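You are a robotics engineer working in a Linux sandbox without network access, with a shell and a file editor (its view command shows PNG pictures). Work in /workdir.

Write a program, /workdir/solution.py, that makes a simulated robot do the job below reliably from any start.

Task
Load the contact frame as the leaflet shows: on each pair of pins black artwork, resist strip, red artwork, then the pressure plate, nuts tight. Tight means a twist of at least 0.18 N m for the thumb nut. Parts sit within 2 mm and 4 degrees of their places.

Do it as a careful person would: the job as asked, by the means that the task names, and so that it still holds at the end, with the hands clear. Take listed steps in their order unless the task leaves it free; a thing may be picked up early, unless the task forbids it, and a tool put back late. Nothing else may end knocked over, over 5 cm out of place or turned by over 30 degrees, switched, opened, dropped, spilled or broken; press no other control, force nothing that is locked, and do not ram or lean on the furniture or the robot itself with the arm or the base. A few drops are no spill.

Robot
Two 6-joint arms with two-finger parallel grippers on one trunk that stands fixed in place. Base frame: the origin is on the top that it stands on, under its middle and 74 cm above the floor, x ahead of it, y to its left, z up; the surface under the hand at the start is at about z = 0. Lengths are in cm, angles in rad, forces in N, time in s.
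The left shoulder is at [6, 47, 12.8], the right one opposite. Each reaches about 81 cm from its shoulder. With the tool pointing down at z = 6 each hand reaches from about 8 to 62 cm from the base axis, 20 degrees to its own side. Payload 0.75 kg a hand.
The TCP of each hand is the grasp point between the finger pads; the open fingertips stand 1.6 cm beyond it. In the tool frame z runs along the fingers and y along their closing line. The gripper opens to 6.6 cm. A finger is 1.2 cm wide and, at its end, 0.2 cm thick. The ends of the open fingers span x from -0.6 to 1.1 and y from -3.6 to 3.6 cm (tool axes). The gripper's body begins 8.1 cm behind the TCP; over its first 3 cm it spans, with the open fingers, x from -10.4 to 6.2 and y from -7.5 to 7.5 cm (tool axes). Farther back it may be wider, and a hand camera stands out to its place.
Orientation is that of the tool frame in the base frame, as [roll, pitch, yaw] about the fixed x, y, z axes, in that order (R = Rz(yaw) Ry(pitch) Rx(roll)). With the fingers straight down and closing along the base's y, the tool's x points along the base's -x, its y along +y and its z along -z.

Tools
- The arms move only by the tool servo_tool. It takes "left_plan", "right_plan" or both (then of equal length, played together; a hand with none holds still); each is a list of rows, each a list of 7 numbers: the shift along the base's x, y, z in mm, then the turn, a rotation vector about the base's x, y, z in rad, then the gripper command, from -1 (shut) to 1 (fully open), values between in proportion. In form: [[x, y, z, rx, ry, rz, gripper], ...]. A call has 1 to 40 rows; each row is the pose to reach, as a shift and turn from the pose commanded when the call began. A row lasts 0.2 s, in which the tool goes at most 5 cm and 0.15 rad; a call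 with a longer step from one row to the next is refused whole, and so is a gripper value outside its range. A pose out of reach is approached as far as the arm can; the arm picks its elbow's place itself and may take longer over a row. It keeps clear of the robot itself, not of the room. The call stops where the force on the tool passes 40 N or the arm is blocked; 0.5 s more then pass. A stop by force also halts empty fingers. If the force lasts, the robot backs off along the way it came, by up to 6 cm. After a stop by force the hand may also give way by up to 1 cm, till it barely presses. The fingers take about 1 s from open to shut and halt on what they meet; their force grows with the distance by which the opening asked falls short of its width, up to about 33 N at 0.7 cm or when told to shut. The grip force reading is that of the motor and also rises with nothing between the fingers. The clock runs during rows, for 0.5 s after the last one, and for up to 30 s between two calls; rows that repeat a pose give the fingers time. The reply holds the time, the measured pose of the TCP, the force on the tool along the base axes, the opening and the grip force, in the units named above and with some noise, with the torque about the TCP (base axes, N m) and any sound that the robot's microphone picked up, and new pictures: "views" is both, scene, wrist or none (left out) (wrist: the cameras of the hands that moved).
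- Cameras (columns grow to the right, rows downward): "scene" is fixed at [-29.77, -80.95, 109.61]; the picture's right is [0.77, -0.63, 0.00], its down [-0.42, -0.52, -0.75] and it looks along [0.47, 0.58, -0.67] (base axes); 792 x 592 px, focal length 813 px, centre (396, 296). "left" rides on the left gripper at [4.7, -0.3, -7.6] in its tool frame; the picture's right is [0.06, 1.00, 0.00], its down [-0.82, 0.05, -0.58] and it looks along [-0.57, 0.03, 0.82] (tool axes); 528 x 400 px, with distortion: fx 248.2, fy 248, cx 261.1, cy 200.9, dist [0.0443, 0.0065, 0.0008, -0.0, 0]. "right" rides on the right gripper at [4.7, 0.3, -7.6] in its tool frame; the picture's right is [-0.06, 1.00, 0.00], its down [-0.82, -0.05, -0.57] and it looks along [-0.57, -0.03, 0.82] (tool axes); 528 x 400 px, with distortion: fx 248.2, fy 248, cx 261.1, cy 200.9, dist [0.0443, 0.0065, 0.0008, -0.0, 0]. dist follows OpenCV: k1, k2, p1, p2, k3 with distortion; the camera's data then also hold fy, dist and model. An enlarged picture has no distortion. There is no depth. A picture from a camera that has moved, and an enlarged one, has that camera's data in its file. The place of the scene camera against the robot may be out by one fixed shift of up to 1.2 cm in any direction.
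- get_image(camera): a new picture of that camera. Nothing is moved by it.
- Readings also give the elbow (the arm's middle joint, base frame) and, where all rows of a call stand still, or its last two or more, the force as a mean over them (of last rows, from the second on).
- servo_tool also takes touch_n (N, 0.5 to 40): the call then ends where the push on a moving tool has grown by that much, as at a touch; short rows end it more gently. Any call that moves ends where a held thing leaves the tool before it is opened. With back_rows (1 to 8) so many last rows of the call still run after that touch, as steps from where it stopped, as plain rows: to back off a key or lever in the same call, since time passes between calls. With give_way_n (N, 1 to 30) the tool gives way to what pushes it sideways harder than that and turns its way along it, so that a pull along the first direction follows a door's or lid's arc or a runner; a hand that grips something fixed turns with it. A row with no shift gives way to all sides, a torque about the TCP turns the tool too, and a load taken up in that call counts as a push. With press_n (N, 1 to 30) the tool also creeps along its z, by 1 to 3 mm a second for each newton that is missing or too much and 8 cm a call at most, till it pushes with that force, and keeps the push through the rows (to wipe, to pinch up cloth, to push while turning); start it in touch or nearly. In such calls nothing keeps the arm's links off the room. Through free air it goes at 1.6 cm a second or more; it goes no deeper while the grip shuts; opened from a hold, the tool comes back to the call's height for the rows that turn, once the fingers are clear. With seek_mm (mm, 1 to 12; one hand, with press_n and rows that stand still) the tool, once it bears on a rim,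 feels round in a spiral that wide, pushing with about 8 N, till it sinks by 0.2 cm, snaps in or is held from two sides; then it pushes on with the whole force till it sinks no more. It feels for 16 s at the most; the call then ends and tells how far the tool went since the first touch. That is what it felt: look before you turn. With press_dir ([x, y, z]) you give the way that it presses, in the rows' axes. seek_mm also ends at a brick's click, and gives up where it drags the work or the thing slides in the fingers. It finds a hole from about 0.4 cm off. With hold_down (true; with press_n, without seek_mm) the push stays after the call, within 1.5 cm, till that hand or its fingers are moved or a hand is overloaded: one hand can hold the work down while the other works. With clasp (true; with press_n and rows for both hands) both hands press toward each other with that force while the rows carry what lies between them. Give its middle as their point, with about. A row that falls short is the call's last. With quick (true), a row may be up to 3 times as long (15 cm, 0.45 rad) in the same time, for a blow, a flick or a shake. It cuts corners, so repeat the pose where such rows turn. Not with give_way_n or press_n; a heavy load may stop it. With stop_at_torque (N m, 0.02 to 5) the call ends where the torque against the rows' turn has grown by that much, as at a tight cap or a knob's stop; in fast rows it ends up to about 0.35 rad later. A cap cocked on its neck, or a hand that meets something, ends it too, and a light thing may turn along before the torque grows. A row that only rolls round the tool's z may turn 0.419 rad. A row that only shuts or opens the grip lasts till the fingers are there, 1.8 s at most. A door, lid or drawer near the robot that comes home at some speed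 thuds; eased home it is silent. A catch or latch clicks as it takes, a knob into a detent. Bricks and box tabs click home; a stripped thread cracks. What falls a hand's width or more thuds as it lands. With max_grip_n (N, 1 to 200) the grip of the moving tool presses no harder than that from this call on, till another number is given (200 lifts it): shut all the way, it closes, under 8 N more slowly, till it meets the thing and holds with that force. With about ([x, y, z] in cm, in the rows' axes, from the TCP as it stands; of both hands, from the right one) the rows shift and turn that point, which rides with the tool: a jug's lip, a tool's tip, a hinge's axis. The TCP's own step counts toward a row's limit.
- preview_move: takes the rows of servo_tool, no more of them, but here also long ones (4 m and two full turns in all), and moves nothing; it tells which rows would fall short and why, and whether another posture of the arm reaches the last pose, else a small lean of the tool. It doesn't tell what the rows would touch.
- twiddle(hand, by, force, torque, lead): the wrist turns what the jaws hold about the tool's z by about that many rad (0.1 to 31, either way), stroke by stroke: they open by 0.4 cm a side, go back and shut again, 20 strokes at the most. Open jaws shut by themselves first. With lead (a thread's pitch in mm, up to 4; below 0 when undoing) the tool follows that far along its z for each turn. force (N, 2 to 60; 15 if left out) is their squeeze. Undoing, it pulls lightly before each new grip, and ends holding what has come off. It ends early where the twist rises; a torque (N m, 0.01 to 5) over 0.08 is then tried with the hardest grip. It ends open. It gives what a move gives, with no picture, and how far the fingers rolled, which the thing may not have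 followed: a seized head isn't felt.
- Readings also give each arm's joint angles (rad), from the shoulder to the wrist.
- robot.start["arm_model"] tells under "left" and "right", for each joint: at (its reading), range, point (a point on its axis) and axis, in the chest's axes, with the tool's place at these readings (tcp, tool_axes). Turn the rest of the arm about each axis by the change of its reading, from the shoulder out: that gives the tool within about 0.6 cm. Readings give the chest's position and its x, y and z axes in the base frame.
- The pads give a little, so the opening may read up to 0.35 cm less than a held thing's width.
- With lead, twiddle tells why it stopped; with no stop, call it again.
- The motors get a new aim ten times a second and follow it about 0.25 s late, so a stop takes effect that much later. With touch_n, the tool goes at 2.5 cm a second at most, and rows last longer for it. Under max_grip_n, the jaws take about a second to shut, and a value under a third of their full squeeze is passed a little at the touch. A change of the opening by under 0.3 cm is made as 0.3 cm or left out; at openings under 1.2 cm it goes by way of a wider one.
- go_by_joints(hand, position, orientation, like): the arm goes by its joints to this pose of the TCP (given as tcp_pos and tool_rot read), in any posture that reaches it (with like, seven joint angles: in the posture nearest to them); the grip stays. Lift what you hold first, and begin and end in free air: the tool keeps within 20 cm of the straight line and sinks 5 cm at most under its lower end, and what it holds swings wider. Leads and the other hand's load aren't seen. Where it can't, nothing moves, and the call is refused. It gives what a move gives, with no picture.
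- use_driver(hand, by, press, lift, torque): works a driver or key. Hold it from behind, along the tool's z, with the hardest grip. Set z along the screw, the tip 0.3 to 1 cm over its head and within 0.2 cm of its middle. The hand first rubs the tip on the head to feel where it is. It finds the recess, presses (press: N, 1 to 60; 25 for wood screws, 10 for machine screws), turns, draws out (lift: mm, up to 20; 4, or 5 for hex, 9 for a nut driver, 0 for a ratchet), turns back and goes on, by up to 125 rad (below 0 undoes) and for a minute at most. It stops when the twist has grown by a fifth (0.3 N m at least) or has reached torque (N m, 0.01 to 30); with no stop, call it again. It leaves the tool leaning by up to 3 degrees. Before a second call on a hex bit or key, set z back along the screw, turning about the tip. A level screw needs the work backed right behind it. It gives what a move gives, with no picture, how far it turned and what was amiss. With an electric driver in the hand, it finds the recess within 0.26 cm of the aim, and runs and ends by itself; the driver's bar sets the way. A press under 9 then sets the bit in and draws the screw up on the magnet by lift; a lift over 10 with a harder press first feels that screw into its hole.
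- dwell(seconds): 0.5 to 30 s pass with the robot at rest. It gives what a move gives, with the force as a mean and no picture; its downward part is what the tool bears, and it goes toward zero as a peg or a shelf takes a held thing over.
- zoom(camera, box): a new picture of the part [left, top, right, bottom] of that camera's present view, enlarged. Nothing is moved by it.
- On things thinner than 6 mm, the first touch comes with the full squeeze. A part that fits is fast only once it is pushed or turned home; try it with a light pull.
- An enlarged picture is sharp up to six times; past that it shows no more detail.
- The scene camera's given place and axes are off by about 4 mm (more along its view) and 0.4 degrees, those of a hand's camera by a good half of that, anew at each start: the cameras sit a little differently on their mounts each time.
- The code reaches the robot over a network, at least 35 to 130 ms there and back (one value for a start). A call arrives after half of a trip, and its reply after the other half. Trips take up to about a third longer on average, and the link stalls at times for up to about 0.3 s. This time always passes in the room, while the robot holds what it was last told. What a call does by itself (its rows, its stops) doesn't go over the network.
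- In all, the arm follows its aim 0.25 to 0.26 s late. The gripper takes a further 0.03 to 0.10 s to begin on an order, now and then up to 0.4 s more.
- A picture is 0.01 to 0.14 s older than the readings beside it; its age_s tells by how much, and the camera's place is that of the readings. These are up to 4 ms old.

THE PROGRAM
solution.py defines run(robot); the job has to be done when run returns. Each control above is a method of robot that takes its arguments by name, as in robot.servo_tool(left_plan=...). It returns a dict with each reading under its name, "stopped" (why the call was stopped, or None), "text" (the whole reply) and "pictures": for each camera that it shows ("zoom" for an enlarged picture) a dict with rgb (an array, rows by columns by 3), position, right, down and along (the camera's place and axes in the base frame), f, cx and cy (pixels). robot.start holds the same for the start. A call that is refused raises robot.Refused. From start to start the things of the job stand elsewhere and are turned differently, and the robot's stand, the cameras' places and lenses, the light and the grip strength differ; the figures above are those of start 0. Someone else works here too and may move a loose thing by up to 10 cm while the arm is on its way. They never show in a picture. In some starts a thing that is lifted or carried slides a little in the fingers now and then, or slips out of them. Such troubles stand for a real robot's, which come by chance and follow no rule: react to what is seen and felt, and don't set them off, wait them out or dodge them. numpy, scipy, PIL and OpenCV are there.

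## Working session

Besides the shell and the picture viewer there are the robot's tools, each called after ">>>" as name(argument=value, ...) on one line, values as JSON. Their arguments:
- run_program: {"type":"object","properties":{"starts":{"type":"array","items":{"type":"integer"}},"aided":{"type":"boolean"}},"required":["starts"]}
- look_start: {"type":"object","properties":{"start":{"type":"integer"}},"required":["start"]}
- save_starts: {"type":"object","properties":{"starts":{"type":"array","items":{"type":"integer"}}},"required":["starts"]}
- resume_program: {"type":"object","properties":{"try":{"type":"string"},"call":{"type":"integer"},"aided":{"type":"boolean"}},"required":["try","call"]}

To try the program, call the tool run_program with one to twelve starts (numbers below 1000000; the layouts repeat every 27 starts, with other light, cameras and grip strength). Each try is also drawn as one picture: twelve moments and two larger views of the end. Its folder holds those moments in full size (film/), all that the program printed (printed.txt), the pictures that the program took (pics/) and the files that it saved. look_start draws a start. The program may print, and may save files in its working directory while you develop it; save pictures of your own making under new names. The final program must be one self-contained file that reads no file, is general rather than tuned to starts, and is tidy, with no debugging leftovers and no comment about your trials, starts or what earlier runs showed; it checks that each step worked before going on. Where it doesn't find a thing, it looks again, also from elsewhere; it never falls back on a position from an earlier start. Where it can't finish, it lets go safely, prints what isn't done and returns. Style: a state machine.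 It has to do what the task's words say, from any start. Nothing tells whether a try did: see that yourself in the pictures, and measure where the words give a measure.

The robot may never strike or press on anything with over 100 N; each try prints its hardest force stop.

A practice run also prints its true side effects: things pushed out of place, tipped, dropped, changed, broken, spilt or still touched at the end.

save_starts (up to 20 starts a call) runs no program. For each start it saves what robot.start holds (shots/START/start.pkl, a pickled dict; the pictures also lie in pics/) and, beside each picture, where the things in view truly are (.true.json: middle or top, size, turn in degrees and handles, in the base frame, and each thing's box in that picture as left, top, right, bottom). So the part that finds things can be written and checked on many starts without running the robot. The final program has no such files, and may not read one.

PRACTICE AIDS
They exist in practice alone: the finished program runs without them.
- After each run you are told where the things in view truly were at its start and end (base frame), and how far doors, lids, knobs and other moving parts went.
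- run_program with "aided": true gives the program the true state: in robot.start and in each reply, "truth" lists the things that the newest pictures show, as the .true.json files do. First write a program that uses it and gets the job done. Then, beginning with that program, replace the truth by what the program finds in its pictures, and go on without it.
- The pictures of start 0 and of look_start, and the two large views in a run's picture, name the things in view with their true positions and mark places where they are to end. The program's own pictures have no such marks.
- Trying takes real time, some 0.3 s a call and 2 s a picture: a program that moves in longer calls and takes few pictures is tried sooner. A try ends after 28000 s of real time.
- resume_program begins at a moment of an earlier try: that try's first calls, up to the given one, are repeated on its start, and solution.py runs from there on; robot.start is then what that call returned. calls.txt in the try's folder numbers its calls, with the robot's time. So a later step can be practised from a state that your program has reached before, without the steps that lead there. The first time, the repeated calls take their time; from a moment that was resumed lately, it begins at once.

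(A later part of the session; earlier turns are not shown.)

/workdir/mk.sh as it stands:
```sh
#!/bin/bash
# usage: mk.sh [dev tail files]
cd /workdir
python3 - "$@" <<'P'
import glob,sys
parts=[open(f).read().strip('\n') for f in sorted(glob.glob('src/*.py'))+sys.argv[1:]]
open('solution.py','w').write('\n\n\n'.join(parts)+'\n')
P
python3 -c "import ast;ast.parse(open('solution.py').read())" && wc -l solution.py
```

```bash
cd /workdir; cat src/60_hand.py
```

```text
# ---------------------------------------------------------------------------
# What a hand can do at the bench
# ---------------------------------------------------------------------------

NUT_IN_HAND = np.array([0.05, 0.0, 1.62])   # the point of the fingers that a nut is turned about
STROKE = 2.85                               # the wrist rolls from this angle to its opposite
TIGHT_READING = 0.28                        # N m: the twist asked for, the wrist's friction and a margin


@dataclass
class Choice:
    """A pose that the hand could take, with its cost and what it stands for."""
    cost: float
    T: np.ndarray
    meaning: object = None


class Hand(Arm):
    def __init__(self, robot, side, bench):
        super().__init__(robot, side)
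        self.bench = bench
        self.load = None    # the thing that it holds, with its pose in tool axes

    @property
    def calibrated(self):
        return len(self.calibration.sightings) >= 5

    def park(self):
        self.travel(fingertips_at(np.r_[self.chain.shoulder[:2] + (26, 0), 22], 0.0))

    # ----- choosing poses

    def rated(self, choices, opening, but=None):
        """The choices that the arm can reach and leave again, the cheapest first."""
        rated = []
        for choice in choices:
            postures = [self.posture(T) for T in (choice.T, shift(z=3) @ choice.T, self.raised(choice.T))]
            if all(q is not None for q in postures):
                cost = choice.cost + self.chain.strain(postures[1]) + self.bench.crowding(choice.T, opening, but)
                rated += [Choice(cost, choice.T, choice.meaning)] if cost < np.inf else []
        return sorted(rated, key=lambda choice: choice.cost)

    def first_allowed(self, choices):
        return next((choice for choice in choices[:30] if self.may_travel(choice.T)), None)

    def grasps(self, part):
        """Ways to take a part; each stands for the tool's pose in the part's axes."""
        kind, choices = part.kind, []
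        tips = kind.tips if abs(part.at[2] - Berth.top) < 0.3 else max(kind.tips, 0.0)
        for (rank, (back, lean)), angle in product(enumerate(kind.holds), kind.turns):
            hold = turn(Z_AXIS, angle) @ fingertips_at(np.array([-back, 0, tips]), 0.0, lean * DEG)
            choices.append(Choice(0.6 * rank, part.T @ hold, hold))
        return self.rated(choices, kind.opening, part)

    def viewpoints(self, point, distances, leans):
        """Poses from which the camera has a point in view, at these distances and leans (degrees)."""
        return self.rated([Choice(abs(lean - 15) / 15, self.view_pose(point, distance, heading, lean * DEG))
                           for distance, lean, heading in product(distances, leans, ANY_WAY[::2])], FULL_OPENING)

    # ----- seeing

    def see(self):
        view = self.look()
        if self.load:
            view.blockers = [solid.placed(inv(self.calibration.mount)) for solid in self.load.solids]
        return view

    def fit(self, view, thing, T, freedom, reach):
        """Fits a thing expected at T in the camera, with an enlarged picture if it is small."""
        views = [view]
        if thing.kind.round:
            views.append(self.zoom(view, apply(T, thing.shape.edges(inv(T)[:3, 3]).at)))
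        return fit_shape(views, thing.shape, T, freedom, reach)

    def sight(self, thing, freedom, reach, view=None):
        """Checks that a thing is about where it is believed to be, and returns the fit."""
        view = view or self.see()
        fit = self.fit(view, thing, inv(self.camera) @ thing.T, freedom, reach)
        if not confirms(view, fit, thing, shown=0.15):
            raise NotSeen(thing)
        return fit

    def track(self, part, closeness=1.0):
        """Corrects the pose of a loose part; closeness scales how far off it may be."""
        fit = self.sight(part, closeness * np.array(part.kind.play), 0.15 + 0.55 * closeness)
        part.T = at_rest(part.kind, self.camera, fit)

    def sight_frame(self):
        """Corrects the frame's pose from a view above it."""
        frame = self.bench.frame
        choice = self.first_allowed(self.viewpoints(frame.at + 3 * Z_AXIS, (22,), (15, 0)))
        if choice is None:
            raise NotSeen(frame)
        self.travel(choice.T)
        frame.T = at_rest(FRAME, self.camera, self.sight(frame, (0.5, 0.5, 0.1, 0.005, 0.005, 0.04), 0.7))

    def lookouts(self, near, area):
        """Goes from one high view to the next over an area, beginning at a place, and yields them."""
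        grid = [area + (x, y, 0) for x, y in product((-17, 0, 17), (-24, 0, 24))]
        grid.sort(key=lambda point: norm(point - near))
        headings = {}
        for k, point in 2 * list(enumerate([near] + grid)):
            choices = self.viewpoints(point, (32,), (15, -5, -25))
            choice = self.first_allowed([choice for choice in choices if k not in headings
                                         or abs(wrap(yaw_of(choice.T) - headings[k])) > 1])
            if choice and (k == 0 or norm(point - near) > 5):
                headings[k] = yaw_of(choice.T)
                self.travel(choice.T)
                yield self.see(), self.camera

    def calibrate(self, thing, count, leans):
        """Learns the arm's true kinematics from views of a thing, each chosen to teach the most."""
        model, aim = self.calibration, thing.at + 2 * Z_AXIS
        choices = self.viewpoints(aim, (16, 22, 30), leans)
        for _ in range(count + 4):
            if len(model.sightings) >= count:
                break
            for choice in choices:
                expected = inv(choice.T @ model.mount) @ thing.T
                choice.meaning = (-model.gain(self.posture(choice.T), expected) if model.sightings
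                                  else choice.cost - norm(expected[:3, 3]))
            choice = self.first_allowed(sorted(choices, key=lambda choice: choice.meaning))
            if choice is None:
                break
            self.travel(choice.T)
            self.learn_from(thing)
            choices = [other for other in choices if other is not choice and self.posture(other.T) is not None]
        if not self.calibrated:
            raise NotSeen(thing)

    def learn_from(self, thing):
        view, T = self.see(), inv(self.camera) @ thing.T
        doubt = self.calibration.doubt(self.q, T)[:3].max()
        if doubt > 0.15:
            fits = Overhead(view, self.camera, thing.at, 2 + 3 * doubt).find(thing, shown=0.3)
            T = min((fit.T for fit in fits), key=lambda found: norm((found - T)[:3, 3]), default=T)
        fit = self.fit(view, thing, T, (2, 2, 2, 0.15, 0.15, 1), 0.5)
        if confirms(view, fit, thing):
            self.calibration.learn(self.q, fit, thing.T)

    # ----- taking and putting

    def holds(self, kind):
        return -0.45 < self.opening - kind.width < 0.45

    def pick(self, part, hold):
        """Takes a part with the tool at pose hold in the part's axes, and lifts it clear."""
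        kind = part.kind
        over = kind.height - kind.tips + 0.8
        self.grip = 2 * kind.opening / FULL_OPENING - 1
        self.travel(self.raised(shift(z=over) @ part.T @ hold))
        self.track(part)
        self.go(shift(z=over) @ part.T @ hold)
        self.track(part, 0.25)
        grasp = part.T @ hold
        self.settle(shift(z=over - 0.4) @ grasp, sideways=0.15, vertical=0.3)
        self.settle(grasp, sideways=0.12, vertical=0.1, touching=apply(grasp, FINGERTIP)[2] < 0.2)
        in_hand = inv(self.tool) @ part.T
        in_hand[1, 3] = 0.0
        self.set_fingers(0, kind.force)
        if not self.holds(kind):
            raise Trouble(f"the fingers closed to {self.opening} cm on the {kind.name}")
        self.bench.forget(part)
        self.load = Thing(kind, in_hand, HeldPin() if kind is PIN else None)
        for height in (0.6, 1.6, 3.0):
            self.go(shift(z=height) @ grasp, touching=height < 2)
        self.measure(0.4)

    def measure(self, reach=0.25):
        """Finds how the load sits between the fingers, and returns the picture."""
        load, view = self.load, self.see()
        if not self.holds(load.kind):
            raise Trouble(f"the {load.kind.name} has left the fingers")
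        T = inv(self.calibration.mount) @ load.T
        views = [copy.copy(view)]
        views[0].blockers = []
        freedom = (0.2, 0.1, 0.1, 0.03, 0.06, 0.03)
        if load.kind.round:
            views.append(self.zoom(view, apply(T, load.shape.edges(inv(T)[:3, 3]).at)))
            freedom = (0.1, 0.1, 0.04, 0.04, 0.04, 0.001)
            for each in views:
                each.free = np.ones_like(each.free)
        fit = fit_shape(views, load.shape, T, freedom, reach)
        if fit.support < 0.4:
            raise Trouble(f"the {load.kind.name} is not seen between the fingers")
        load.T = self.calibration.mount @ fit.T
        return view

    def best_turn(self, T, height):
        """The cheapest of the equivalent turns with which the load can be brought to a height over T."""
        kind = self.load.kind
        turns = [turn(Z_AXIS, angle) for angle in kind.turns]
        choices = [Choice(0.0, T @ shift(z=height) @ each @ inv(self.load.T), each) for each in turns]
        return self.first_allowed(self.rated(choices, kind.width + 1.2))

    def release(self):
        self.set_fingers(self.load.kind.width + 1.2)
        self.load = None
        self.go(shift(z=3) @ self.tool)

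    def set_down(self, T):
        """Lays the load on the bench at pose T."""
        def goal(height):
            return shift(z=height) @ T @ inv(self.load.T)
        kind, low = self.load.kind, max(0.08, 0.08 - apply(inv(self.load.T), FINGERTIP)[2])
        self.travel(goal(low + 2))
        self.measure()
        self.settle(goal(low + 0.5), sideways=0.3, vertical=0.2)
        self.settle(goal(low), sideways=0.3, vertical=0.1, touching=True)
        self.release()
        self.bench.note(Thing(kind, T))

    def insert(self, seat):
        """Brings the load onto its hole, pins or studs, and lets go only once it has gone in."""
        frame, load, kind = self.bench.frame, self.load, seat.kind
        choice = self.best_turn(frame.T @ shift(*seat.at), seat.let_go)
        if choice is None:
            raise Trouble(f"the {kind.name} cannot be brought to its place as it is held")

        def goal(height):
            return frame.T @ shift(*seat.at) @ shift(z=height) @ choice.meaning @ inv(load.T)

        def height_over_entry():
            marks = apply(load.T, kind.marks)
            return (apply(self.tool, marks) - apply(goal(seat.entry), marks))[:, 2]

        self.travel(goal(seat.entry + 6))
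        frame.T = self.camera @ self.sight(frame, (0.3, 0.3, 0.15, 0.008, 0.008, 0.02), 0.5).T
        for attempt in range(6):
            self.go(goal(seat.entry + 0.7), touching=attempt > 0)
            view = self.measure()
            frame.T = self.camera @ self.sight(frame, (0.05, 0.05, 0.05, 0.003, 0.003, 0.005), 0.25, view).T
            marks = apply(load.T, kind.marks)
            middle = marks.mean(0)
            slope = self.dip_slope(middle)
            lead = pose(0.22 * slope / slope[2] * (1, 1, 0))
            self.settle(lead @ goal(seat.entry + 0.2), marks, 0.07, 0.1)
            self.dip(height_over_entry().mean() + (0.8 if kind.round else 0.55), middle)
            if height_over_entry().max() > -0.35:
                self.dip(height_over_entry().mean() + 0.8, middle, wiggle=0.05)
            if not kind.round:
                self.measure()
            if height_over_entry().max() < -0.25:
                break
        else:
            raise Trouble(f"the {kind.name} does not go into its place")
        height = seat.entry + height_over_entry().mean()
        while height > seat.let_go + 0.01:
            height = max(height - 0.6, seat.let_go)
            self.go(goal(height), touching=True)
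        self.release()

    # ----- screwing

    def over_nut(self, nut, height=0.0, roll=None):
        """The upright tool pose that grips a nut, at the wrist's present roll or at this one."""
        def upright(heading):
            R = hand_axes(heading)
            return pose(nut.at + (0, 0, NUT.tips + height) - R @ NUT_IN_HAND, R)
        T = upright(yaw_of(self.tool) + np.pi)
        if roll is not None:
            T = upright(0.0)
            T = upright((roll - self.posture(T)[5]) * self.chain.forward(self.posture(T))[1][5, 2])
        return T

    def screw(self, seat, gap_left=None):
        """Turns a nut down, stroke by stroke, till this gap is left under it, or till it is tight."""
        frame, nut = self.bench.frame, self.bench.seated(seat)
        nut.T = shift(z=seat.let_go / 2) @ nut.T
        self.grip = 2 * 4.0 / FULL_OPENING - 1
        self.travel(self.over_nut(nut, 3.0, STROKE - 0.1))
        nut.T = self.camera @ self.sight(nut, (0.5, 0.5, 0.4, 0.005, 0.005, 0.001), 0.6).T
        self.go(self.over_nut(nut))
        for _ in range(14):
            self.roll(STROKE)
            nut.T = self.camera @ self.sight(nut, (0.3, 0.3, 0.15, 0.005, 0.005, 0.001), 0.5).T
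            gap = nut.at[2] - seat.at[2]
            if gap_left is not None and gap < gap_left:
                break
            self.settle(self.over_nut(nut), (NUT_IN_HAND,), 0.07, 0.15)
            self.set_fingers(0, 200)
            if not self.holds(NUT):
                raise Trouble("the fingers missed the nut")
            tight = self.roll(-STROKE, 0.25 if gap < 0.3 else 7.0, TIGHT_READING)
            nut.T[:2, 3] = apply(self.tool, NUT_IN_HAND)[:2]
            home = apply(self.bench.home, seat.at)
            if norm((home - nut.at)[:2]) > 0.2:
                self.go(pose((home - nut.at) * (1, 1, 0)) @ self.tool, touching=True)
                nut.T[:2, 3] = apply(self.tool, NUT_IN_HAND)[:2]
            self.set_fingers(4.0)
            if tight:
                break
        else:
            raise Trouble("the nut does not come tight")
        self.go(shift(z=3) @ self.tool)
```

```bash
cd /workdir; cat src/70_job.py trace.py devlib.py
```

```text
# ---------------------------------------------------------------------------
# The job, as a state machine
# ---------------------------------------------------------------------------


class State(Enum):
    START = auto()
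    FIND_FRAME = auto()
    CALIBRATE = auto()
    SURVEY = auto()
    NEXT_STEP = auto()
    FIND_PART = auto()
    PICK = auto()
    PASS_ON = auto()
    PLACE = auto()
    CHECK = auto()
    SCREW = auto()
    INSPECT = auto()
    RECOVER = auto()
    GIVE_UP = auto()
    LEAVE = auto()
    DONE = auto()


class Job:
    TROUBLES_PER_STEP = 8

    def __init__(self, robot):
        self.robot, self.bench = robot, Bench()
        self.main, self.helper = (Hand(robot, side, self.bench) for side in ("left", "right"))
        self.hand = self.main           # the hand that is at work; the other one is parked
        self.seat = None                # the seat that is being filled
        self.part = None                # the loose part that is meant for it
        self.last_seen = None           # where a part that has gone missing was
        self.frame_known = False
        first, second = self.bench.seats[-2:]
        # A nut tightened alone would tip the plate, so the first is only run down before the second is tight.
        self.screwing = [(first, 0.15), (second, None), (first, None), (second, None)]
        self.trouble, self.troubles = None, 0

    def run(self):
        state = State.START
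        while state is not State.DONE:
            try:
                state = getattr(self, state.name.lower())()
            except (Trouble, self.robot.Refused) as trouble:
                print(f"{state.name}: {trouble}")
                self.trouble, self.troubles = trouble, self.troubles + 1
                state = {State.GIVE_UP: State.LEAVE, State.LEAVE: State.DONE}.get(state, State.RECOVER)
                if state is State.RECOVER and self.troubles > self.TROUBLES_PER_STEP:
                    state = State.GIVE_UP
        self.report()

    # ----- helpers

    def use(self, hand):
        if hand is not self.hand:
            self.hand.park()
            self.hand = hand
        return hand

    def scene_view(self):
        view = View(self.robot.get_image(camera="scene")["pictures"]["scene"])
        return view, view.read_pose

    def search(self, kinds, near):
        """Looks over the bench, from near a place outward, till none of these kinds is lacking."""
        bench = self.bench
        for k, sight in enumerate(self.use(self.main).lookouts(near, bench.frame.at)):
            for view, camera in [sight] + ([self.scene_view()] if k % 6 == 5 else []):
                overhead = Overhead(view, camera, bench.frame.at, 40)
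                for thing in (thing for kind in bench.lacking() for thing in overhead.things(kind)):
                    bench.note(thing)
            if not set(kinds) & set(bench.lacking()):
                break

    # ----- states

    def start(self):
        for hand in (self.helper, self.main):
            hand.park()
        return State.FIND_FRAME

    def find_frame(self):
        frame, middle = self.bench.frame, np.array([32.0, 0.0, 0.0])
        near = frame.at if self.main.calibrated else middle + (0, 15, 0)
        sights = [] if self.main.calibrated else [self.scene_view()]
        for view, camera in chain(sights, self.use(self.main).lookouts(near, middle)):
            fits = Overhead(view, camera, middle, 42).find(frame, shown=0.5)
            if fits:
                self.bench.home = frame.T = at_rest(FRAME, camera, fits[0])
                self.frame_known = True
                return State.NEXT_STEP if self.main.calibrated else State.CALIBRATE
        raise Trouble("the contact frame is nowhere to be seen")

    def calibrate(self):
        self.main.calibrate(self.bench.frame, 10, leans=(-25, -8, 10, 28))
        return State.SURVEY

    def survey(self):
        self.search(self.bench.lacking(), self.bench.frame.at + (17, 0, 0))
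        return State.NEXT_STEP

    def next_step(self):
        if self.hand.load:
            return State.PLACE if self.hand is self.main else State.PASS_ON
        self.seat = next((seat for seat in self.bench.seats if not seat.filled), None)
        if self.seat:
            return State.FIND_PART
        return State.SCREW if self.screwing else State.INSPECT

    def find_part(self):
        kind = self.seat.kind
        if self.last_seen is not None or not self.bench.loose(kind):
            self.search([kind], self.bench.frame.at if self.last_seen is None else self.last_seen)
            self.last_seen = None
        if not self.bench.loose(kind):
            raise Trouble(f"no {kind.name} is to be seen")
        self.part = self.bench.loose(kind)[0]
        return State.PICK

    def pick(self):
        """The main hand takes the part; where that is awkward or impossible, the helper does."""
        part, hand = self.part, self.main
        grasp = hand.first_allowed(hand.grasps(part))
        if grasp is None or grasp.cost > AWKWARD:
            other = next(iter(self.helper.grasps(part)), None)
            if other and (grasp is None or other.cost + 1 < grasp.cost):
                hand = self.use(self.helper)
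                if not hand.calibrated:
                    hand.calibrate(part, 7, leans=(-8, 10, 28))
                grasp = hand.first_allowed(hand.grasps(part))
        if grasp is None:
            raise Trouble(f"the {part.kind.name} at {part.at.round(1)} cannot be reached")
        self.use(hand).pick(part, grasp.meaning)
        self.part = None
        return State.NEXT_STEP

    def pass_on(self):
        """The helper lays its load where the main hand can take it with ease."""
        kind = self.helper.load.kind
        for T in self.bench.free_places(kind):
            choice = self.helper.best_turn(T, 0.5)
            if choice and choice.cost < AWKWARD and any(
                    grasp.cost < AWKWARD - 1 for grasp in self.main.grasps(Thing(kind, T))):
                self.helper.set_down(T @ choice.meaning)
                return State.NEXT_STEP
        raise Trouble(f"there is no place to pass the {kind.name} on")

    def place(self):
        self.main.insert(self.seat)
        return State.CHECK

    def check(self):
        """Looks whether the part that was let go has come to sit in its place."""
        seat, part = self.seat, self.bench.seated(self.seat)
        rest = seat.let_go if seat.kind is NUT else 0.0
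        self.last_seen = part.at
        freedom = (0.05, 0.05, 0.3, 0.02, 0.02, 0.001) if seat.kind.round else (0.3, 0.3, 0.3, 0.05, 0.05, 0.05)
        fit = self.main.sight(Thing(part.kind, shift(z=rest) @ part.T, part.shape), freedom, 0.4)
        gap = pose_gap(part.T, self.main.camera @ fit.T)
        if norm(gap[:2]) > 0.2 or gap[2] > rest + 0.25 or norm(gap[3:]) > 3 * DEG:
            raise Trouble(f"the {seat.kind.name} sits {gap[:3].round(2)} cm off its place")
        seat.filled, self.last_seen, self.troubles = True, None, 0
        return State.NEXT_STEP

    def screw(self):
        self.main.sight_frame()
        self.main.screw(*self.screwing[0])
        self.screwing.pop(0)
        self.troubles = 0
        return State.NEXT_STEP

    def inspect(self):
        return State.LEAVE

    def recover(self):
        hand, trouble = self.hand, self.trouble
        hand.call("dwell", seconds=1.0)
        if hand.load and not hand.holds(hand.load.kind):
            self.last_seen, hand.load = apply(hand.tool, FINGERTIP) * (1, 1, 0), None
        if not hand.load and hand.grip == -1:
            hand.set_fingers(min(hand.opening + 1.5, FULL_OPENING))
        if apply(hand.tool, FINGERTIP)[2] < TRAVEL_HEIGHT - 3:
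            hand.go(shift(z=3) @ hand.tool, touching=True)
        if self.part:
            self.last_seen = self.part.at
            self.bench.forget(self.part)
            self.part = None
        if isinstance(trouble, NotSeen) and trouble.thing is self.bench.frame:
            self.frame_known = False
        if not self.frame_known:
            return State.FIND_FRAME
        return State.NEXT_STEP if self.main.calibrated else State.CALIBRATE

    def give_up(self):
        hand = self.hand
        if hand.load:
            for T in self.bench.free_places(hand.load.kind):
                choice = hand.best_turn(T, 0.5)
                if choice:
                    hand.set_down(T @ choice.meaning)
                    break
        return State.LEAVE

    def leave(self):
        self.hand.park()
        return State.DONE

    def report(self):
        left = [f"a {seat.kind.name} is not in its place" for seat in self.bench.seats if not seat.filled]
        left += ["the nuts are not tight"] if self.screwing else []
        print("Not done: " + "; ".join(left) + "." if left else "The contact frame is loaded and its nuts are tight.")


AWKWARD = 3.5


def run(robot):
    Job(robot).run()
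# ---- tracing (development only)
LOG=open('log.txt','w',buffering=1); CALLS=[0]; DBG={'fits':True}
def log(*a): print('[%d]'%CALLS[0],*a,file=LOG)
class Counting:
    def __init__(s,r): s.r=r; s.start=r.start; s.Refused=r.Refused; s.t=0
    def __getattr__(s,n):
        f=getattr(s.r,n)
        def g(**k):
            CALLS[0]+=1; r=f(**k); s.t=r.get('t',s.t)
            if 'truth' in r: s.truth=r['truth']
            if n in('servo_tool','dwell'):
                x=[l for l in extra(r) if not l.startswith(('servo_tool','dwell'))]
                if r['stopped'] or any(w in r['text'] for w in('sound','thud','click','crack')): log('REPLY',r['stopped'],x)
            return r
        return g
_fit=fit_shape; INSEARCH=[0]
def fit_shape(views,shape,T,freedom,reach):
    r=_fit(views,shape,T,freedom,reach)
    if not INSEARCH[0]:
        im=draw(views[-1],shape,r.T); cv2.putText(im,'%d s%.2f v%.2f'%(CALLS[0],r.support,r.shown),(330,18),0,.55,(255,255,255),1,cv2.LINE_AA); save(im,type(shape).__name__)
        log('   fit d%03d'%NSAVE[0],type(shape).__name__,'s%.2f v%.2f d%.0f'%(r.support,r.shown,norm(T[:3,3])),show(inv(T)@r.T))
    return r
def wrapm(cls,name,fmt=None,search=False):
    f=getattr(cls,name)
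    def g(s,*a,**k):
        INSEARCH[0]+=search
        try: r=f(s,*a,**k)
        except Exception as e:
            if fmt: log('  ',name,'RAISED',e)
            raise
        finally: INSEARCH[0]-=search
        if fmt:
            t=fmt(s,a,r)
            if t: log('  ',name,t)
        return r
    setattr(cls,name,g)
def th(t): return '%s(%.1f,%.1f,%.2f|%.0f)'%(t.kind.name,*t.at,yaw_of(t.T)/DEG)
def hl(T): z=T[:3,2]; return 'tips%s head%.0f lean%.0f'%(apply(T,FINGERTIP).round(1),wrap(yaw_of(T)+np.pi)/DEG,np.arcsin(T[2,0])/DEG)
wrapm(Overhead,'find',None,True); wrapm(Overhead,'things',lambda s,a,r:' '.join(th(t) for t in r),True)
wrapm(Hand,'first_allowed',lambda s,a,r:'%s n%d '%(s.side,len(a[0]))+('None' if r is None else 'k%d cost%.1f %s'%([c is r for c in a[0]].index(True),r.cost,hl(r.T))))
wrapm(Arm,'set_fingers',lambda s,a,r:'%s -> %s tips%s'%(a,r,apply(s.tool,FINGERTIP)))
wrapm(Arm,'dip',lambda s,a,r:'%.2f mark%s'%(a[0],apply(inv(s.bench.frame.T)@s.tool,apply(s.load.T,s.load.kind.marks)).round(2).tolist()))
wrapm(Arm,'settle',lambda s,a,r:'miss %.2f %.2f'%s.miss(*a[:2]))
_play=Arm.play; TW=[]
def play(s,c,**k):
    r=_play(s,c,**k); TW.append(r[s.side+'_wrist_torque'][2]); return r
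Arm.play=play
_roll=Arm.roll
def roll(s,*a):
    TW.clear(); r=_roll(s,*a)
    if len(a)>1: log('   roll',a,r,'q6 %.2f'%s.q[5],np.array(TW),'open',s.opening,apply(s.tool,NUT_IN_HAND))
    return r
Arm.roll=roll
wrapm(Hand,'sight',lambda s,a,r:('nut at %s'%(s.camera@r.T)[:3,3]) if a[0].kind is NUT else None)
for st in State:
    if st is not State.DONE:
        def mk(n):
            f=getattr(Job,n)
            def g(s):
                if n!='next_step': log(n.upper(),'t=%.0f'%s.robot.t,s.hand.side,(s.seat.kind.name,s.seat.at) if s.seat else '',th(s.part) if s.part else '')
                if n=='recover': log('TROUBLE',s.trouble)
                return f(s)
            setattr(Job,n,g)
        mk(st.name.lower())
def run(robot):
    t0=time.process_time(); Job(Counting(robot)).run(); print('cpu %.0f'%(time.process_time()-t0))
# ---- development helpers (not in the final program)
import pickle, time
np.set_printoptions(suppress=True,linewidth=200,precision=2)
def draw(view,shape,T,im=None,col=(0,255,0),k=1):
    if im is None:
        im=view.rgb[:,:,::-1].copy(); im[...,0]=np.where(view.free>0,im[...,0],90)
        im=cv2.resize(im,None,fx=k,fy=k,interpolation=cv2.INTER_CUBIC)
    e=seen_edges(shape,inv(T)[:3,3]); px,n,sh=project_edges(view,e,T)
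    for u in px[sh]: cv2.circle(im,tuple(np.rint(((u+.5)*k-.5)*16).astype(int)),10,col,-1,cv2.LINE_AA,4)
    return im
NSAVE=[0]
def save(im,tag):
    NSAVE[0]+=1; cv2.imwrite(f'd{NSAVE[0]:03d}_{tag}.jpg',im,[cv2.IMWRITE_JPEG_QUALITY,88])
def show(T): return '%s %s'%(T[:3,3],rot_vector(T[:3,:3])/DEG)
def extra(r): return [l for l in r['text'].split('\n') if l and not l.startswith(('left_','right_','chest','t:','left joints allow','right joints allow','truth'))]
```

```bash
cd /workdir; ls runs/040_start1 | head -20; grep -n "PLACE" runs/040_start1/log.txt | head -20; sed -n 1,140p runs/040_start1/log.txt | cut -c1-220
```

```text
calls.txt
d001_Frame.jpg
d002_Frame.jpg
d003_Frame.jpg
d004_Frame.jpg
d005_Frame.jpg
d006_Frame.jpg
d007_Frame.jpg
d008_Frame.jpg
d009_Frame.jpg
d010_Frame.jpg
d011_Pin.jpg
d012_Pin.jpg
d013_HeldPin.jpg
d014_Frame.jpg
d015_HeldPin.jpg
d016_Frame.jpg
d017_Frame.jpg
d018_HeldPin.jpg
d019_Frame.jpg
56:[103] PLACE t=126 left ('register pin', (-5.6, -5.0, 1.2)) 
66:[118] PLACE t=141 left ('register pin', (-5.6, -5.0, 1.2)) 
86:[154] PLACE t=173 left ('register pin', (5.6, -5.0, 1.2)) 
105:[190] PLACE t=203 left ('register pin', (-5.6, 5.0, 1.2)) 
124:[227] PLACE t=234 left ('register pin', (5.6, 5.0, 1.2)) 
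134:[243] PLACE t=250 left ('register pin', (5.6, 5.0, 1.2)) 
144:[257] PLACE t=266 left ('register pin', (5.6, 5.0, 1.2)) 
154:[271] PLACE t=282 left ('register pin', (5.6, 5.0, 1.2)) 
164:[285] PLACE t=298 left ('register pin', (5.6, 5.0, 1.2)) 
174:[299] PLACE t=314 left ('register pin', (5.6, 5.0, 1.2)) 
184:[313] PLACE t=330 left ('register pin', (5.6, 5.0, 1.2)) 
194:[327] PLACE t=345 left ('register pin', (5.6, 5.0, 1.2)) 
204:[341] PLACE t=361 left ('register pin', (5.6, 5.0, 1.2)) 
[0] START t=0 left  
[2] FIND_FRAME t=3 left  
[3] CALIBRATE t=3 left  
[4]    first_allowed left n129 k0 cost0.4 tips[29.4 19.8 21.8] head-60 lean10
[7]    fit d001 Frame s0.96 v0.97 d32 [-0.  0.  0.] [ 0.01  0.01 -0.  ]
[8]    first_allowed left n126 k0 cost1.4 tips[28.6 19.9  7.6] head150 lean28
[11]    fit d002 Frame s0.98 v0.62 d18 [ 0.43 -0.06  0.05] [ 0.12 -0.4   0.16]
[12]    first_allowed left n125 k0 cost3.2 tips[33.6 18.8  7.2] head-180 lean-25
[17]    fit d003 Frame s0.97 v0.67 d17 [ 0.05 -0.03  0.09] [ 0.36  0.23 -0.1 ]
[20]    first_allowed left n124 k2 cost2.9 tips[30.4 21.7  7.2] head-90 lean-25
[25]    fit d004 Frame s0.97 v0.66 d18 [-0.01  0.02  0.  ] [ 0.01 -0.23  0.05]
[26]    first_allowed left n123 k0 cost3.0 tips[27.9 17.   7.2] head30 lean-25
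[31]    fit d005 Frame s0.99 v0.64 d17 [-0.02 -0.02  0.01] [ 0.18 -0.03  0.  ]
[32]    first_allowed left n122 k0 cost1.1 tips[32.5 19.6  7.6] head30 lean28
[36]    fit d006 Frame s0.98 v0.59 d18 [-0.03  0.    0.02] [-0.03  0.11  0.03]
[37]    first_allowed left n121 k0 cost1.0 tips[29.3 16.7  7.6] head-120 lean28
[41]    fit d007 Frame s0.95 v0.67 d18 [ 0.02  0.   -0.04] [ 0.15 -0.07 -0.01]
[44]    first_allowed left n120 k2 cost1.1 tips[31.7 20.5  7.6] head60 lean28
[47]    fit d008 Frame s0.98 v0.66 d18 [ 0.01 -0.03  0.  ] [-0.04 -0.11 -0.03]
[48]    first_allowed left n119 k0 cost3.2 tips[30.6 15.5  7.2] head90 lean-25
[52]    fit d009 Frame s0.98 v0.65 d17 [ 0.03 -0.01  0.  ] [ 0.08  0.02 -0.04]
[53]    first_allowed left n118 k0 cost2.9 tips[27.4 18.5  7.2] head0 lean-25
[58]    fit d010 Frame s0.98 v0.68 d17 [ 0.01 -0.    0.03] [-0.05 -0.13  0.08]
[58] SURVEY t=71 left  
[59]    first_allowed left n14 k0 cost0.5 tips[47.6 19.2 22. ] head-180 lean15
[63]    things resist strip(29.1,24.0,-0.47|2) resist strip(28.8,13.1,-1.11|-4)
[63]    things pressure plate(45.7,18.9,0.00|0)
[64]    first_allowed left n14 k0 cost0.5 tips[47.6 19.2 22. ] head-180 lean15
[65]    first_allowed left n31 k0 cost0.2 tips[30.1 19.  22. ] head-120 lean15
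[68]    things resist strip(29.8,-3.9,1.40|82) resist strip(30.7,13.8,2.55|-3)
[68]    things thumb nut(16.3,-4.1,0.00|-6) thumb nut(33.7,-15.7,0.00|5)
[69]    first_allowed left n3 k0 cost2.7 tips[39.9  6.7 16.8] head-60 lean-25
[72]    things black artwork(37.8,-5.2,1.40|82)
[72]    things red artwork(45.7,-6.4,1.40|81)
[73]    first_allowed left n25 k0 cost0.3 tips[47.  42.7 22. ] head-90 lean15
[76]    things leaflet(53.5,22.2,0.00|1)
[76]    things resist strip(48.1,41.2,1.40|-90)
[77]    first_allowed left n7 k0 cost2.3 tips[26.2  1.  20.6] head-60 lean-5
[80]    things black artwork(37.8,-5.1,1.40|81)
[81]    first_allowed left n32 k0 cost0.0 tips[30.4 42.1 22. ] head0 lean15
[85]    things pin holder(20.9,43.9,0.00|77)
[85]    things pin holder(20.9,43.9,0.00|77) register pin(20.4,41.9,0.40|77) register pin(21.3,45.8,0.40|77) register pin(22.3,49.7,0.40|77)
[85]    things red artwork(40.1,41.1,1.40|90)
[85]    things pin holder(21.0,44.1,0.00|77)
[85]    things pin holder(21.0,44.1,0.00|77) register pin(19.6,38.3,0.40|77) register pin(20.5,42.2,0.40|77) register pin(21.5,46.1,0.40|77) register pin(22.4,50.0,0.40|77)
[85]    things black artwork(37.7,-5.2,1.40|82) black artwork(32.1,41.2,1.40|-90)
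[85] FIND_PART t=112 left ('register pin', (-5.6, -5.0, 1.2)) 
[85] PICK t=112 left ('register pin', (-5.6, -5.0, 1.2)) register pin(19.6,38.3,0.40|77)
[86]    first_allowed left n68 k0 cost0.3 tips[19.6 38.3  2. ] head-28 lean12
[90]    fit d011 Pin s0.85 v1.00 d18 [-0.29  0.02  0.  ] [-0.01  0.04  0.28]
[94]    fit d012 Pin s0.89 v1.00 d14 [ 0.01 -0.02  0.  ] [ 0.   -0.01 -0.01]
[95]    settle miss 0.06 0.02
[96]    settle miss 0.08 0.03
[97]    set_fingers (0, 200.0) -> 0.66 tips[19.46 38.06  1.91]
[103]    fit d013 HeldPin s0.80 v1.00 d12 [ 0. -0. -0.] [ 0.35 -0.16 -0.  ]
[103] PLACE t=126 left ('register pin', (-5.6, -5.0, 1.2)) 
[104]    first_allowed left n23 k0 cost0.4 tips[24.9 13.7  3. ] head-60 lean12
[108]    fit d014 Frame s0.99 v0.37 d21 [ 0.01 -0.02  0.04] [-0.19  0.15 -0.01]
[112]    fit d015 HeldPin s0.77 v1.00 d12 [ 0.  0. -0.] [ 0.03  0.02 -0.  ]
[112]    fit d016 Frame s0.99 v0.14 d16 [-0.   -0.09 -0.02] [ 0.07 -0.01  0.04]
[112]    sight RAISED the contact frame is not seen at [30.5 18.7  0. ]
[112] RECOVER t=134 left ('register pin', (-5.6, -5.0, 1.2)) 
[112] TROUBLE the contact frame is not seen at [30.5 18.7  0. ]
[114] FIND_FRAME t=137 left ('register pin', (-5.6, -5.0, 1.2)) 
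[115]    first_allowed left n31 k0 cost0.2 tips[30.1 19.1 22. ] head-120 lean15
[118] PLACE t=141 left ('register pin', (-5.6, -5.0, 1.2)) 
[119]    first_allowed left n23 k0 cost0.4 tips[24.9 13.7  3. ] head-60 lean12
[122]    fit d017 Frame s0.99 v0.37 d21 [0.02 0.   0.04] [-0.21  0.1   0.17]
[126]    fit d018 HeldPin s0.75 v1.00 d12 [-0.01 -0.01 -0.  ] [ 0.01  0.07 -0.  ]
[126]    fit d019 Frame s0.98 v0.16 d16 [-0.03 -0.02 -0.05] [ 0.07 -0.02  0.05]
[127]    settle miss 0.05 0.06
[128]    dip 0.94 mark[[-5.64, -4.95, 2.12]]
[129]    dip 0.52 mark[[-5.62, -4.95, 1.66]]
[131]    set_fingers (2.0,) -> 1.98 tips[24.92 13.69  3.06]
[132] CHECK t=156 left ('register pin', (-5.6, -5.0, 1.2)) 
[135]    fit d020 Pin s0.78 v1.00 d15 [-0.04  0.02  0.01] [-0.14 -0.02  0.  ]
[135] FIND_PART t=158 left ('register pin', (5.6, -5.0, 1.2)) 
[135] PICK t=158 left ('register pin', (5.6, -5.0, 1.2)) register pin(20.4,41.9,0.40|77)
[136]    first_allowed left n68 k0 cost0.3 tips[20.4 41.9  2. ] head-13 lean12
[141]    fit d021 Pin s0.90 v1.00 d19 [-0.   -0.09  0.  ] [ 0.03 -0.16 -0.04]
[145]    fit d022 Pin s0.90 v1.00 d14 [ 0.02 -0.04  0.  ] [ 0.01 -0.02 -0.  ]
[146]    settle miss 0.04 0.00
[147]    settle miss 0.07 0.03
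[148]    set_fingers (0, 200.0) -> 0.66 tips[20.51 41.94  1.93]
[154]    fit d023 HeldPin s0.80 v1.00 d12 [ 0.01 -0.09 -0.01] [ 0.28 -0.04 -0.  ]
[154] PLACE t=173 left ('register pin', (5.6, -5.0, 1.2)) 
[155]    first_allowed left n23 k0 cost0.4 tips[36.1 13.7  3. ] head-45 lean12
[159]    fit d024 Frame s0.92 v0.36 d20 [-0.01  0.05 -0.01] [ 0.41  0.09 -0.08]
[163]    fit d025 HeldPin s0.74 v1.00 d12 [ 0.    0.   -0.01] [ 0.06 -0.08 -0.  ]
[163]    fit d026 Frame s0.92 v0.22 d15 [-0.   -0.02 -0.01] [ 0.08 -0.05  0.04]
[164]    settle miss 0.03 0.02
[165]    dip 0.98 mark[[5.63, -5.01, 1.74]]
[167]    set_fingers (2.0,) -> 1.95 tips[36.07 13.66  3.07]
[168] CHECK t=186 left ('register pin', (5.6, -5.0, 1.2)) 
[171]    fit d027 Pin s0.88 v1.00 d15 [-0.01 -0.    0.03] [0.15 0.32 0.  ]
[171] FIND_PART t=187 left ('register pin', (-5.6, 5.0, 1.2)) 
[171] PICK t=187 left ('register pin', (-5.6, 5.0, 1.2)) register pin(21.3,45.8,0.40|77)
[172]    first_allowed left n69 k0 cost0.3 tips[21.3 45.8  2. ] head2 lean12
[177]    fit d028 Pin s0.90 v1.00 d18 [ 0.02 -0.04 -0.  ] [ 0.05 -0.23  4.33]
[181]    fit d029 Pin s0.92 v1.00 d14 [-0.   -0.01  0.01] [ 0.02 -0.03 -0.01]
[182]    settle miss 0.02 0.07
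[183]    settle miss 0.09 0.04
[184]    set_fingers (0, 200.0) -> 0.66 tips[21.3  45.73  1.94]
[190]    fit d030 HeldPin s0.78 v1.00 d12 [ 0.02 -0.05 -0.  ] [ 0.38 -0.08 -0.  ]
[190] PLACE t=203 left ('register pin', (-5.6, 5.0, 1.2)) 
[191]    first_allowed left n22 k0 cost0.4 tips[24.8 23.7  3. ] head-45 lean12
[195]    fit d031 Frame s0.95 v0.29 d22 [ 0.04 -0.02 -0.05] [-0.26 -0.42 -0.11]
[199]    fit d032 HeldPin s0.73 v1.00 d12 [-0.01  0.01  0.  ] [0.24 0.12 0.  ]
[199]    fit d033 Frame s0.96 v0.20 d18 [-0.01 -0.05  0.02] [0.04 0.01 0.06]
[200]    settle miss 0.03 0.01
[201]    dip 1.01 mark[[-5.64, 5.02, 1.72]]
[203]    set_fingers (2.0,) -> 2.05 tips[24.79 23.72  2.88]
[204] CHECK t=216 left ('register pin', (-5.6, 5.0, 1.2)) 
[207]    fit d034 Pin s0.76 v1.00 d15 [-0.01 -0.01 -0.01] [-0.2   0.28  0.  ]
[207] FIND_PART t=217 left ('register pin', (5.6, 5.0, 1.2)) 
[207] PICK t=217 left ('register pin', (5.6, 5.0, 1.2)) register pin(22.3,49.7,0.40|77)
[208]    first_allowed left n68 k0 cost0.3 tips[22.3 49.7  2. ] head17 lean12
[213]    fit d035 Pin s0.90 v1.00 d19 [-0.06 -0.07  0.  ] [ 0.12 -0.12  1.4 ]
[217]    fit d036 Pin s0.90 v1.00 d14 [ 0.03 -0.03  0.01] [ 0.02 -0.02 -0.  ]
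[218]    settle miss 0.01 0.07
[220]    settle miss 0.05 0.07
[221]    set_fingers (0, 200.0) -> 0.66 tips[22.33 49.57  1.87]
[227]    fit d037 HeldPin s0.78 v1.00 d12 [ 0.02 -0.05 -0.  ] [-0.08  0.1  -0.  ]
[227] PLACE t=234 left ('register pin', (5.6, 5.0, 1.2)) 
[228]    first_allowed left n22 k0 cost0.6 tips[36.  23.7  2.9] head-30 lean12
[232]    fit d038 Frame s0.97 v0.30 d21 [-0.01 -0.01  0.  ] [-0.24  0.31 -0.09]
[236]    fit d039 HeldPin s0.75 v1.00 d12 [ 0.01  0.01 -0.04] [-0.13 -0.33  0.  ]
[236]    fit d040 Frame s0.97 v0.13 d16 [ 0.04 -0.02  0.1 ] [-0.03 -0.03 -0.17]
[236]    sight RAISED the contact frame is not seen at [30.5 18.7 -0.1]
[236] RECOVER t=242 left ('register pin', (5.6, 5.0, 1.2)) 
[236] TROUBLE the contact frame is not seen at [30.5 18.7 -0.1]
[238] FIND_FRAME t=244 left ('register pin', (5.6, 5.0, 1.2)) 
[239]    first_allowed left n31 k0 cost0.2 tips[30.1 19.  21.9] head-120 lean15
[243] PLACE t=250 left ('register pin', (5.6, 5.0, 1.2)) 
[244]    first_allowed left n22 k0 cost0.5 tips[36.1 23.7  2.9] head-30 lean12
[247]    fit d041 Frame s0.97 v0.29 d21 [-0.02 -0.03 -0.01] [-0.15  0.14  0.04]
[251]    fit d042 HeldPin s0.77 v1.00 d12 [ 0.   -0.01 -0.04] [ 0.09  0.06 -0.  ]
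[251]    fit d043 Frame s0.98 v0.14 d16 [ 0.03 -0.03 -0.09] [0.02 0.   0.15]
[251]    sight RAISED the contact frame is not seen at [30.4 18.7  0.1]
[251] RECOVER t=258 left ('register pin', (5.6, 5.0, 1.2)) 
```

```bash
cd /workdir; sed -i 's/if not confirms(view, fit, thing, shown=0.15):/if not confirms(view, fit, thing, shown=0.05 if thing.kind is FRAME else 0.15):/' src/60_hand.py; ./mk.sh devlib.py trace.py
```

```text
1792 solution.py
```

>>> run_program(starts=[1,3], aided=true)

```text
start 1: the program ran to its end; ended at 1281 s after 1166 calls; force stops 1, the hardest at 40 N; side effects: none; picture: runs/041_start1/film.png
truly, at the start (base frame, cm): register pin middle [23.0, 50.1, 2.1], turned 76.0 degrees; register pin middle [22.0, 46.2, 2.1], turned 76.0 degrees; register pin middle [21.1, 42.3, 2.1], turned 76.0 degrees; register pin middle [20.1, 38.4, 2.1], turned 76.0 degrees; bottom artwork middle [32.6, 41.4, 1.6], turned 0.0 degrees; resist strip middle [48.6, 41.5, 1.5], turned 0.0 degrees; top artwork middle [40.6, 41.4, 1.6], turned 0.0 degrees; bottom artwork middle [38.1, -4.8, 1.6], turned -8.0 degrees; resist strip middle [30.2, -3.6, 1.5], turned -8.0 degrees; top artwork middle [46.0, -6.0, 1.6], turned -8.0 degrees; pressure plate middle [46.1, 19.2, 1.7], turned -90.0 degrees; thumb nut middle [34.1, -15.4, 0.8], turned -124.0 degrees; thumb nut middle [16.7, -3.8, 0.8], turned 78.0 degrees; leaflet middle [59.9, -51.0, 13.3], turned -90.0 degrees; spacer sleeve middle [42.5, -33.0, 1.6], turned 90.0 degrees; spacer sleeve middle [36.5, -33.0, 1.6], turned 90.0 degrees
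truly, at the end (base frame, cm): register pin middle [36.6, 24.0, 2.9], turned 56.0 degrees; register pin middle [25.4, 24.0, 2.9], turned 34.0 degrees; register pin middle [36.6, 14.0, 2.9], turned 34.0 degrees; register pin middle [25.4, 14.0, 2.9], turned 41.0 degrees; bottom artwork middle [31.0, 14.0, 2.6], turned -90.0 degrees; resist strip middle [31.0, 24.0, 2.8], turned 90.0 degrees; top artwork middle [31.0, 14.0, 3.1], turned 90.0 degrees; bottom artwork middle [31.0, 24.0, 2.6], turned -90.0 degrees; resist strip middle [31.0, 14.0, 2.8], turned -90.0 degrees; top artwork middle [31.0, 23.9, 3.1], turned -90.0 degrees; pressure plate middle [31.7, 16.6, 6.1], turned -20.0 degrees; thumb nut middle [34.1, -15.4, 0.8], turned -124.0 degrees; thumb nut middle [16.7, -3.8, 0.8], turned 78.0 degrees; artwork rest middle [40.6, 41.4, 0.7], turned -90.0 degrees; register pin holder middle [21.5, 44.1, 0.7], turned -103.0 degrees; spacer sleeve middle [36.5, -33.0, 1.6], turned 90.0 degrees
PICK: the black artwork has left the fingers
PICK: the resist strip is not seen at [48.1 41.2  1.4]
PICK: the red artwork is not seen at [45.7 -6.3  1.4]
PICK: the red artwork is not seen at [45.6 -6.3  1.4]
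PICK: the red artwork has left the fingers
PLACE: the contact frame is not seen at [30.5 18.6 -0.1]
FIND_FRAME: the left hand stopped: stopped in row 4 (left hand): the force on the tool passed its limit at 40 N (the readings are from after the stop); the commanded pose is now the measured one
FIND_FRAME: the contact frame is nowhere to be seen
FIND_FRAME: the contact frame is nowhere to be seen
FIND_FRAME: the contact frame is nowhere to be seen
FIND_FRAME: the left hand stopped: stopped in row 20 (left hand): the held thing left the tool; the commanded pose is now the measured one
FIND_FRAME: the left hand stopped: out of reach
PICK: the pressure plate is not seen at [33.5 20.   0. ]
PICK: the pressure plate is not seen at [33.5 20.   0. ]
Not done: a pressure plate is not in its place; a thumb nut is not in its place; a thumb nut is not in its place; the nuts are not tight.
cpu 128

start 3: the program ran to its end; ended at 937 s after 829 calls; force stops 0; side effects: none; picture: runs/041_start3/film.png
truly, at the start (base frame, cm): register pin middle [18.6, 36.6, 2.1], turned 90.0 degrees; register pin middle [18.6, 32.6, 2.1], turned 90.0 degrees; register pin middle [18.5, 28.6, 2.1], turned 90.0 degrees; register pin middle [18.5, 24.6, 2.1], turned 90.0 degrees; bottom artwork middle [32.5, 43.4, 1.6], turned 2.0 degrees; resist strip middle [48.5, 44.1, 1.5], turned 2.0 degrees; top artwork middle [40.5, 43.8, 1.6], turned 2.0 degrees; bottom artwork middle [40.1, -6.0, 1.6], turned 5.0 degrees; resist strip middle [32.1, -6.7, 1.5], turned 5.0 degrees; top artwork middle [48.1, -5.3, 1.6], turned 5.0 degrees; pressure plate middle [46.4, 16.5, 1.7], turned -85.0 degrees; thumb nut middle [24.7, -15.3, 0.8], turned 8.0 degrees; thumb nut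 middle [14.9, 16.2, 0.8], turned -157.0 degrees; leaflet middle [59.9, -51.0, 13.3], turned -90.0 degrees; spacer sleeve middle [42.5, -33.0, 1.6], turned 90.0 degrees; spacer sleeve middle [36.5, -33.0, 1.6], turned 90.0 degrees
truly, at the end (base frame, cm): register pin middle [36.6, 24.0, 2.9], turned 124.0 degrees; register pin middle [25.4, 24.0, 2.9], turned 124.0 degrees; register pin middle [36.6, 14.0, 2.9], turned 137.0 degrees; register pin middle [25.4, 14.0, 2.9], turned 113.0 degrees; bottom artwork middle [31.1, 14.0, 2.6], turned 90.0 degrees; resist strip middle [48.5, 44.1, 1.5], turned 2.0 degrees; top artwork middle [40.5, 43.8, 1.6], turned 2.0 degrees; bottom artwork middle [38.9, 2.9, 0.6], turned 101.0 degrees; resist strip middle [32.2, -6.8, 1.5], turned 4.0 degrees; top artwork middle [48.4, -6.0, 1.6], turned 6.0 degrees; pressure plate middle [46.4, 16.5, 1.7], turned -85.0 degrees; thumb nut middle [24.7, -15.3, 0.8], turned 8.0 degrees; thumb nut middle [14.9, 16.2, 0.8], turned -157.0 degrees; artwork rest middle [40.5, 43.8, 0.7], turned -88.0 degrees; spacer sleeve middle [30.5, -33.0, 1.6], turned 90.0 degrees; spacer sleeve middle [36.5, -33.0, 1.6], turned 90.0 degrees
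PLACE: the contact frame is not seen at [31.6 18.2  0. ]
PLACE: the contact frame is not seen at [31.5 18.2  0. ]
PLACE: the contact frame is not seen at [31.7 18.2  0.1]
PLACE: the contact frame is not seen at [31.7 18.2  0.1]
PLACE: the contact frame is not seen at [31.7 18.2  0.1]
PLACE: the contact frame is not seen at [31.7 18.2  0.1]
PLACE: the contact frame is not seen at [31.7 18.2  0.1]
PLACE: the contact frame is not seen at [31.7 18.2  0.1]
FIND_FRAME: the left hand stopped: stopped in row 11 (left hand): the held thing left the tool; the commanded pose is now the measured one
GIVE_UP: the black artwork has left the fingers
Not done: a black artwork is not in its place; a resist strip is not in its place; a resist strip is not in its place; a red artwork is not in its place; a red artwork is not in its place; a pressure plate is not in its place; a thumb nut is not in its place; a thumb nut is not in its place; the nuts are not tight.
cpu 106
```

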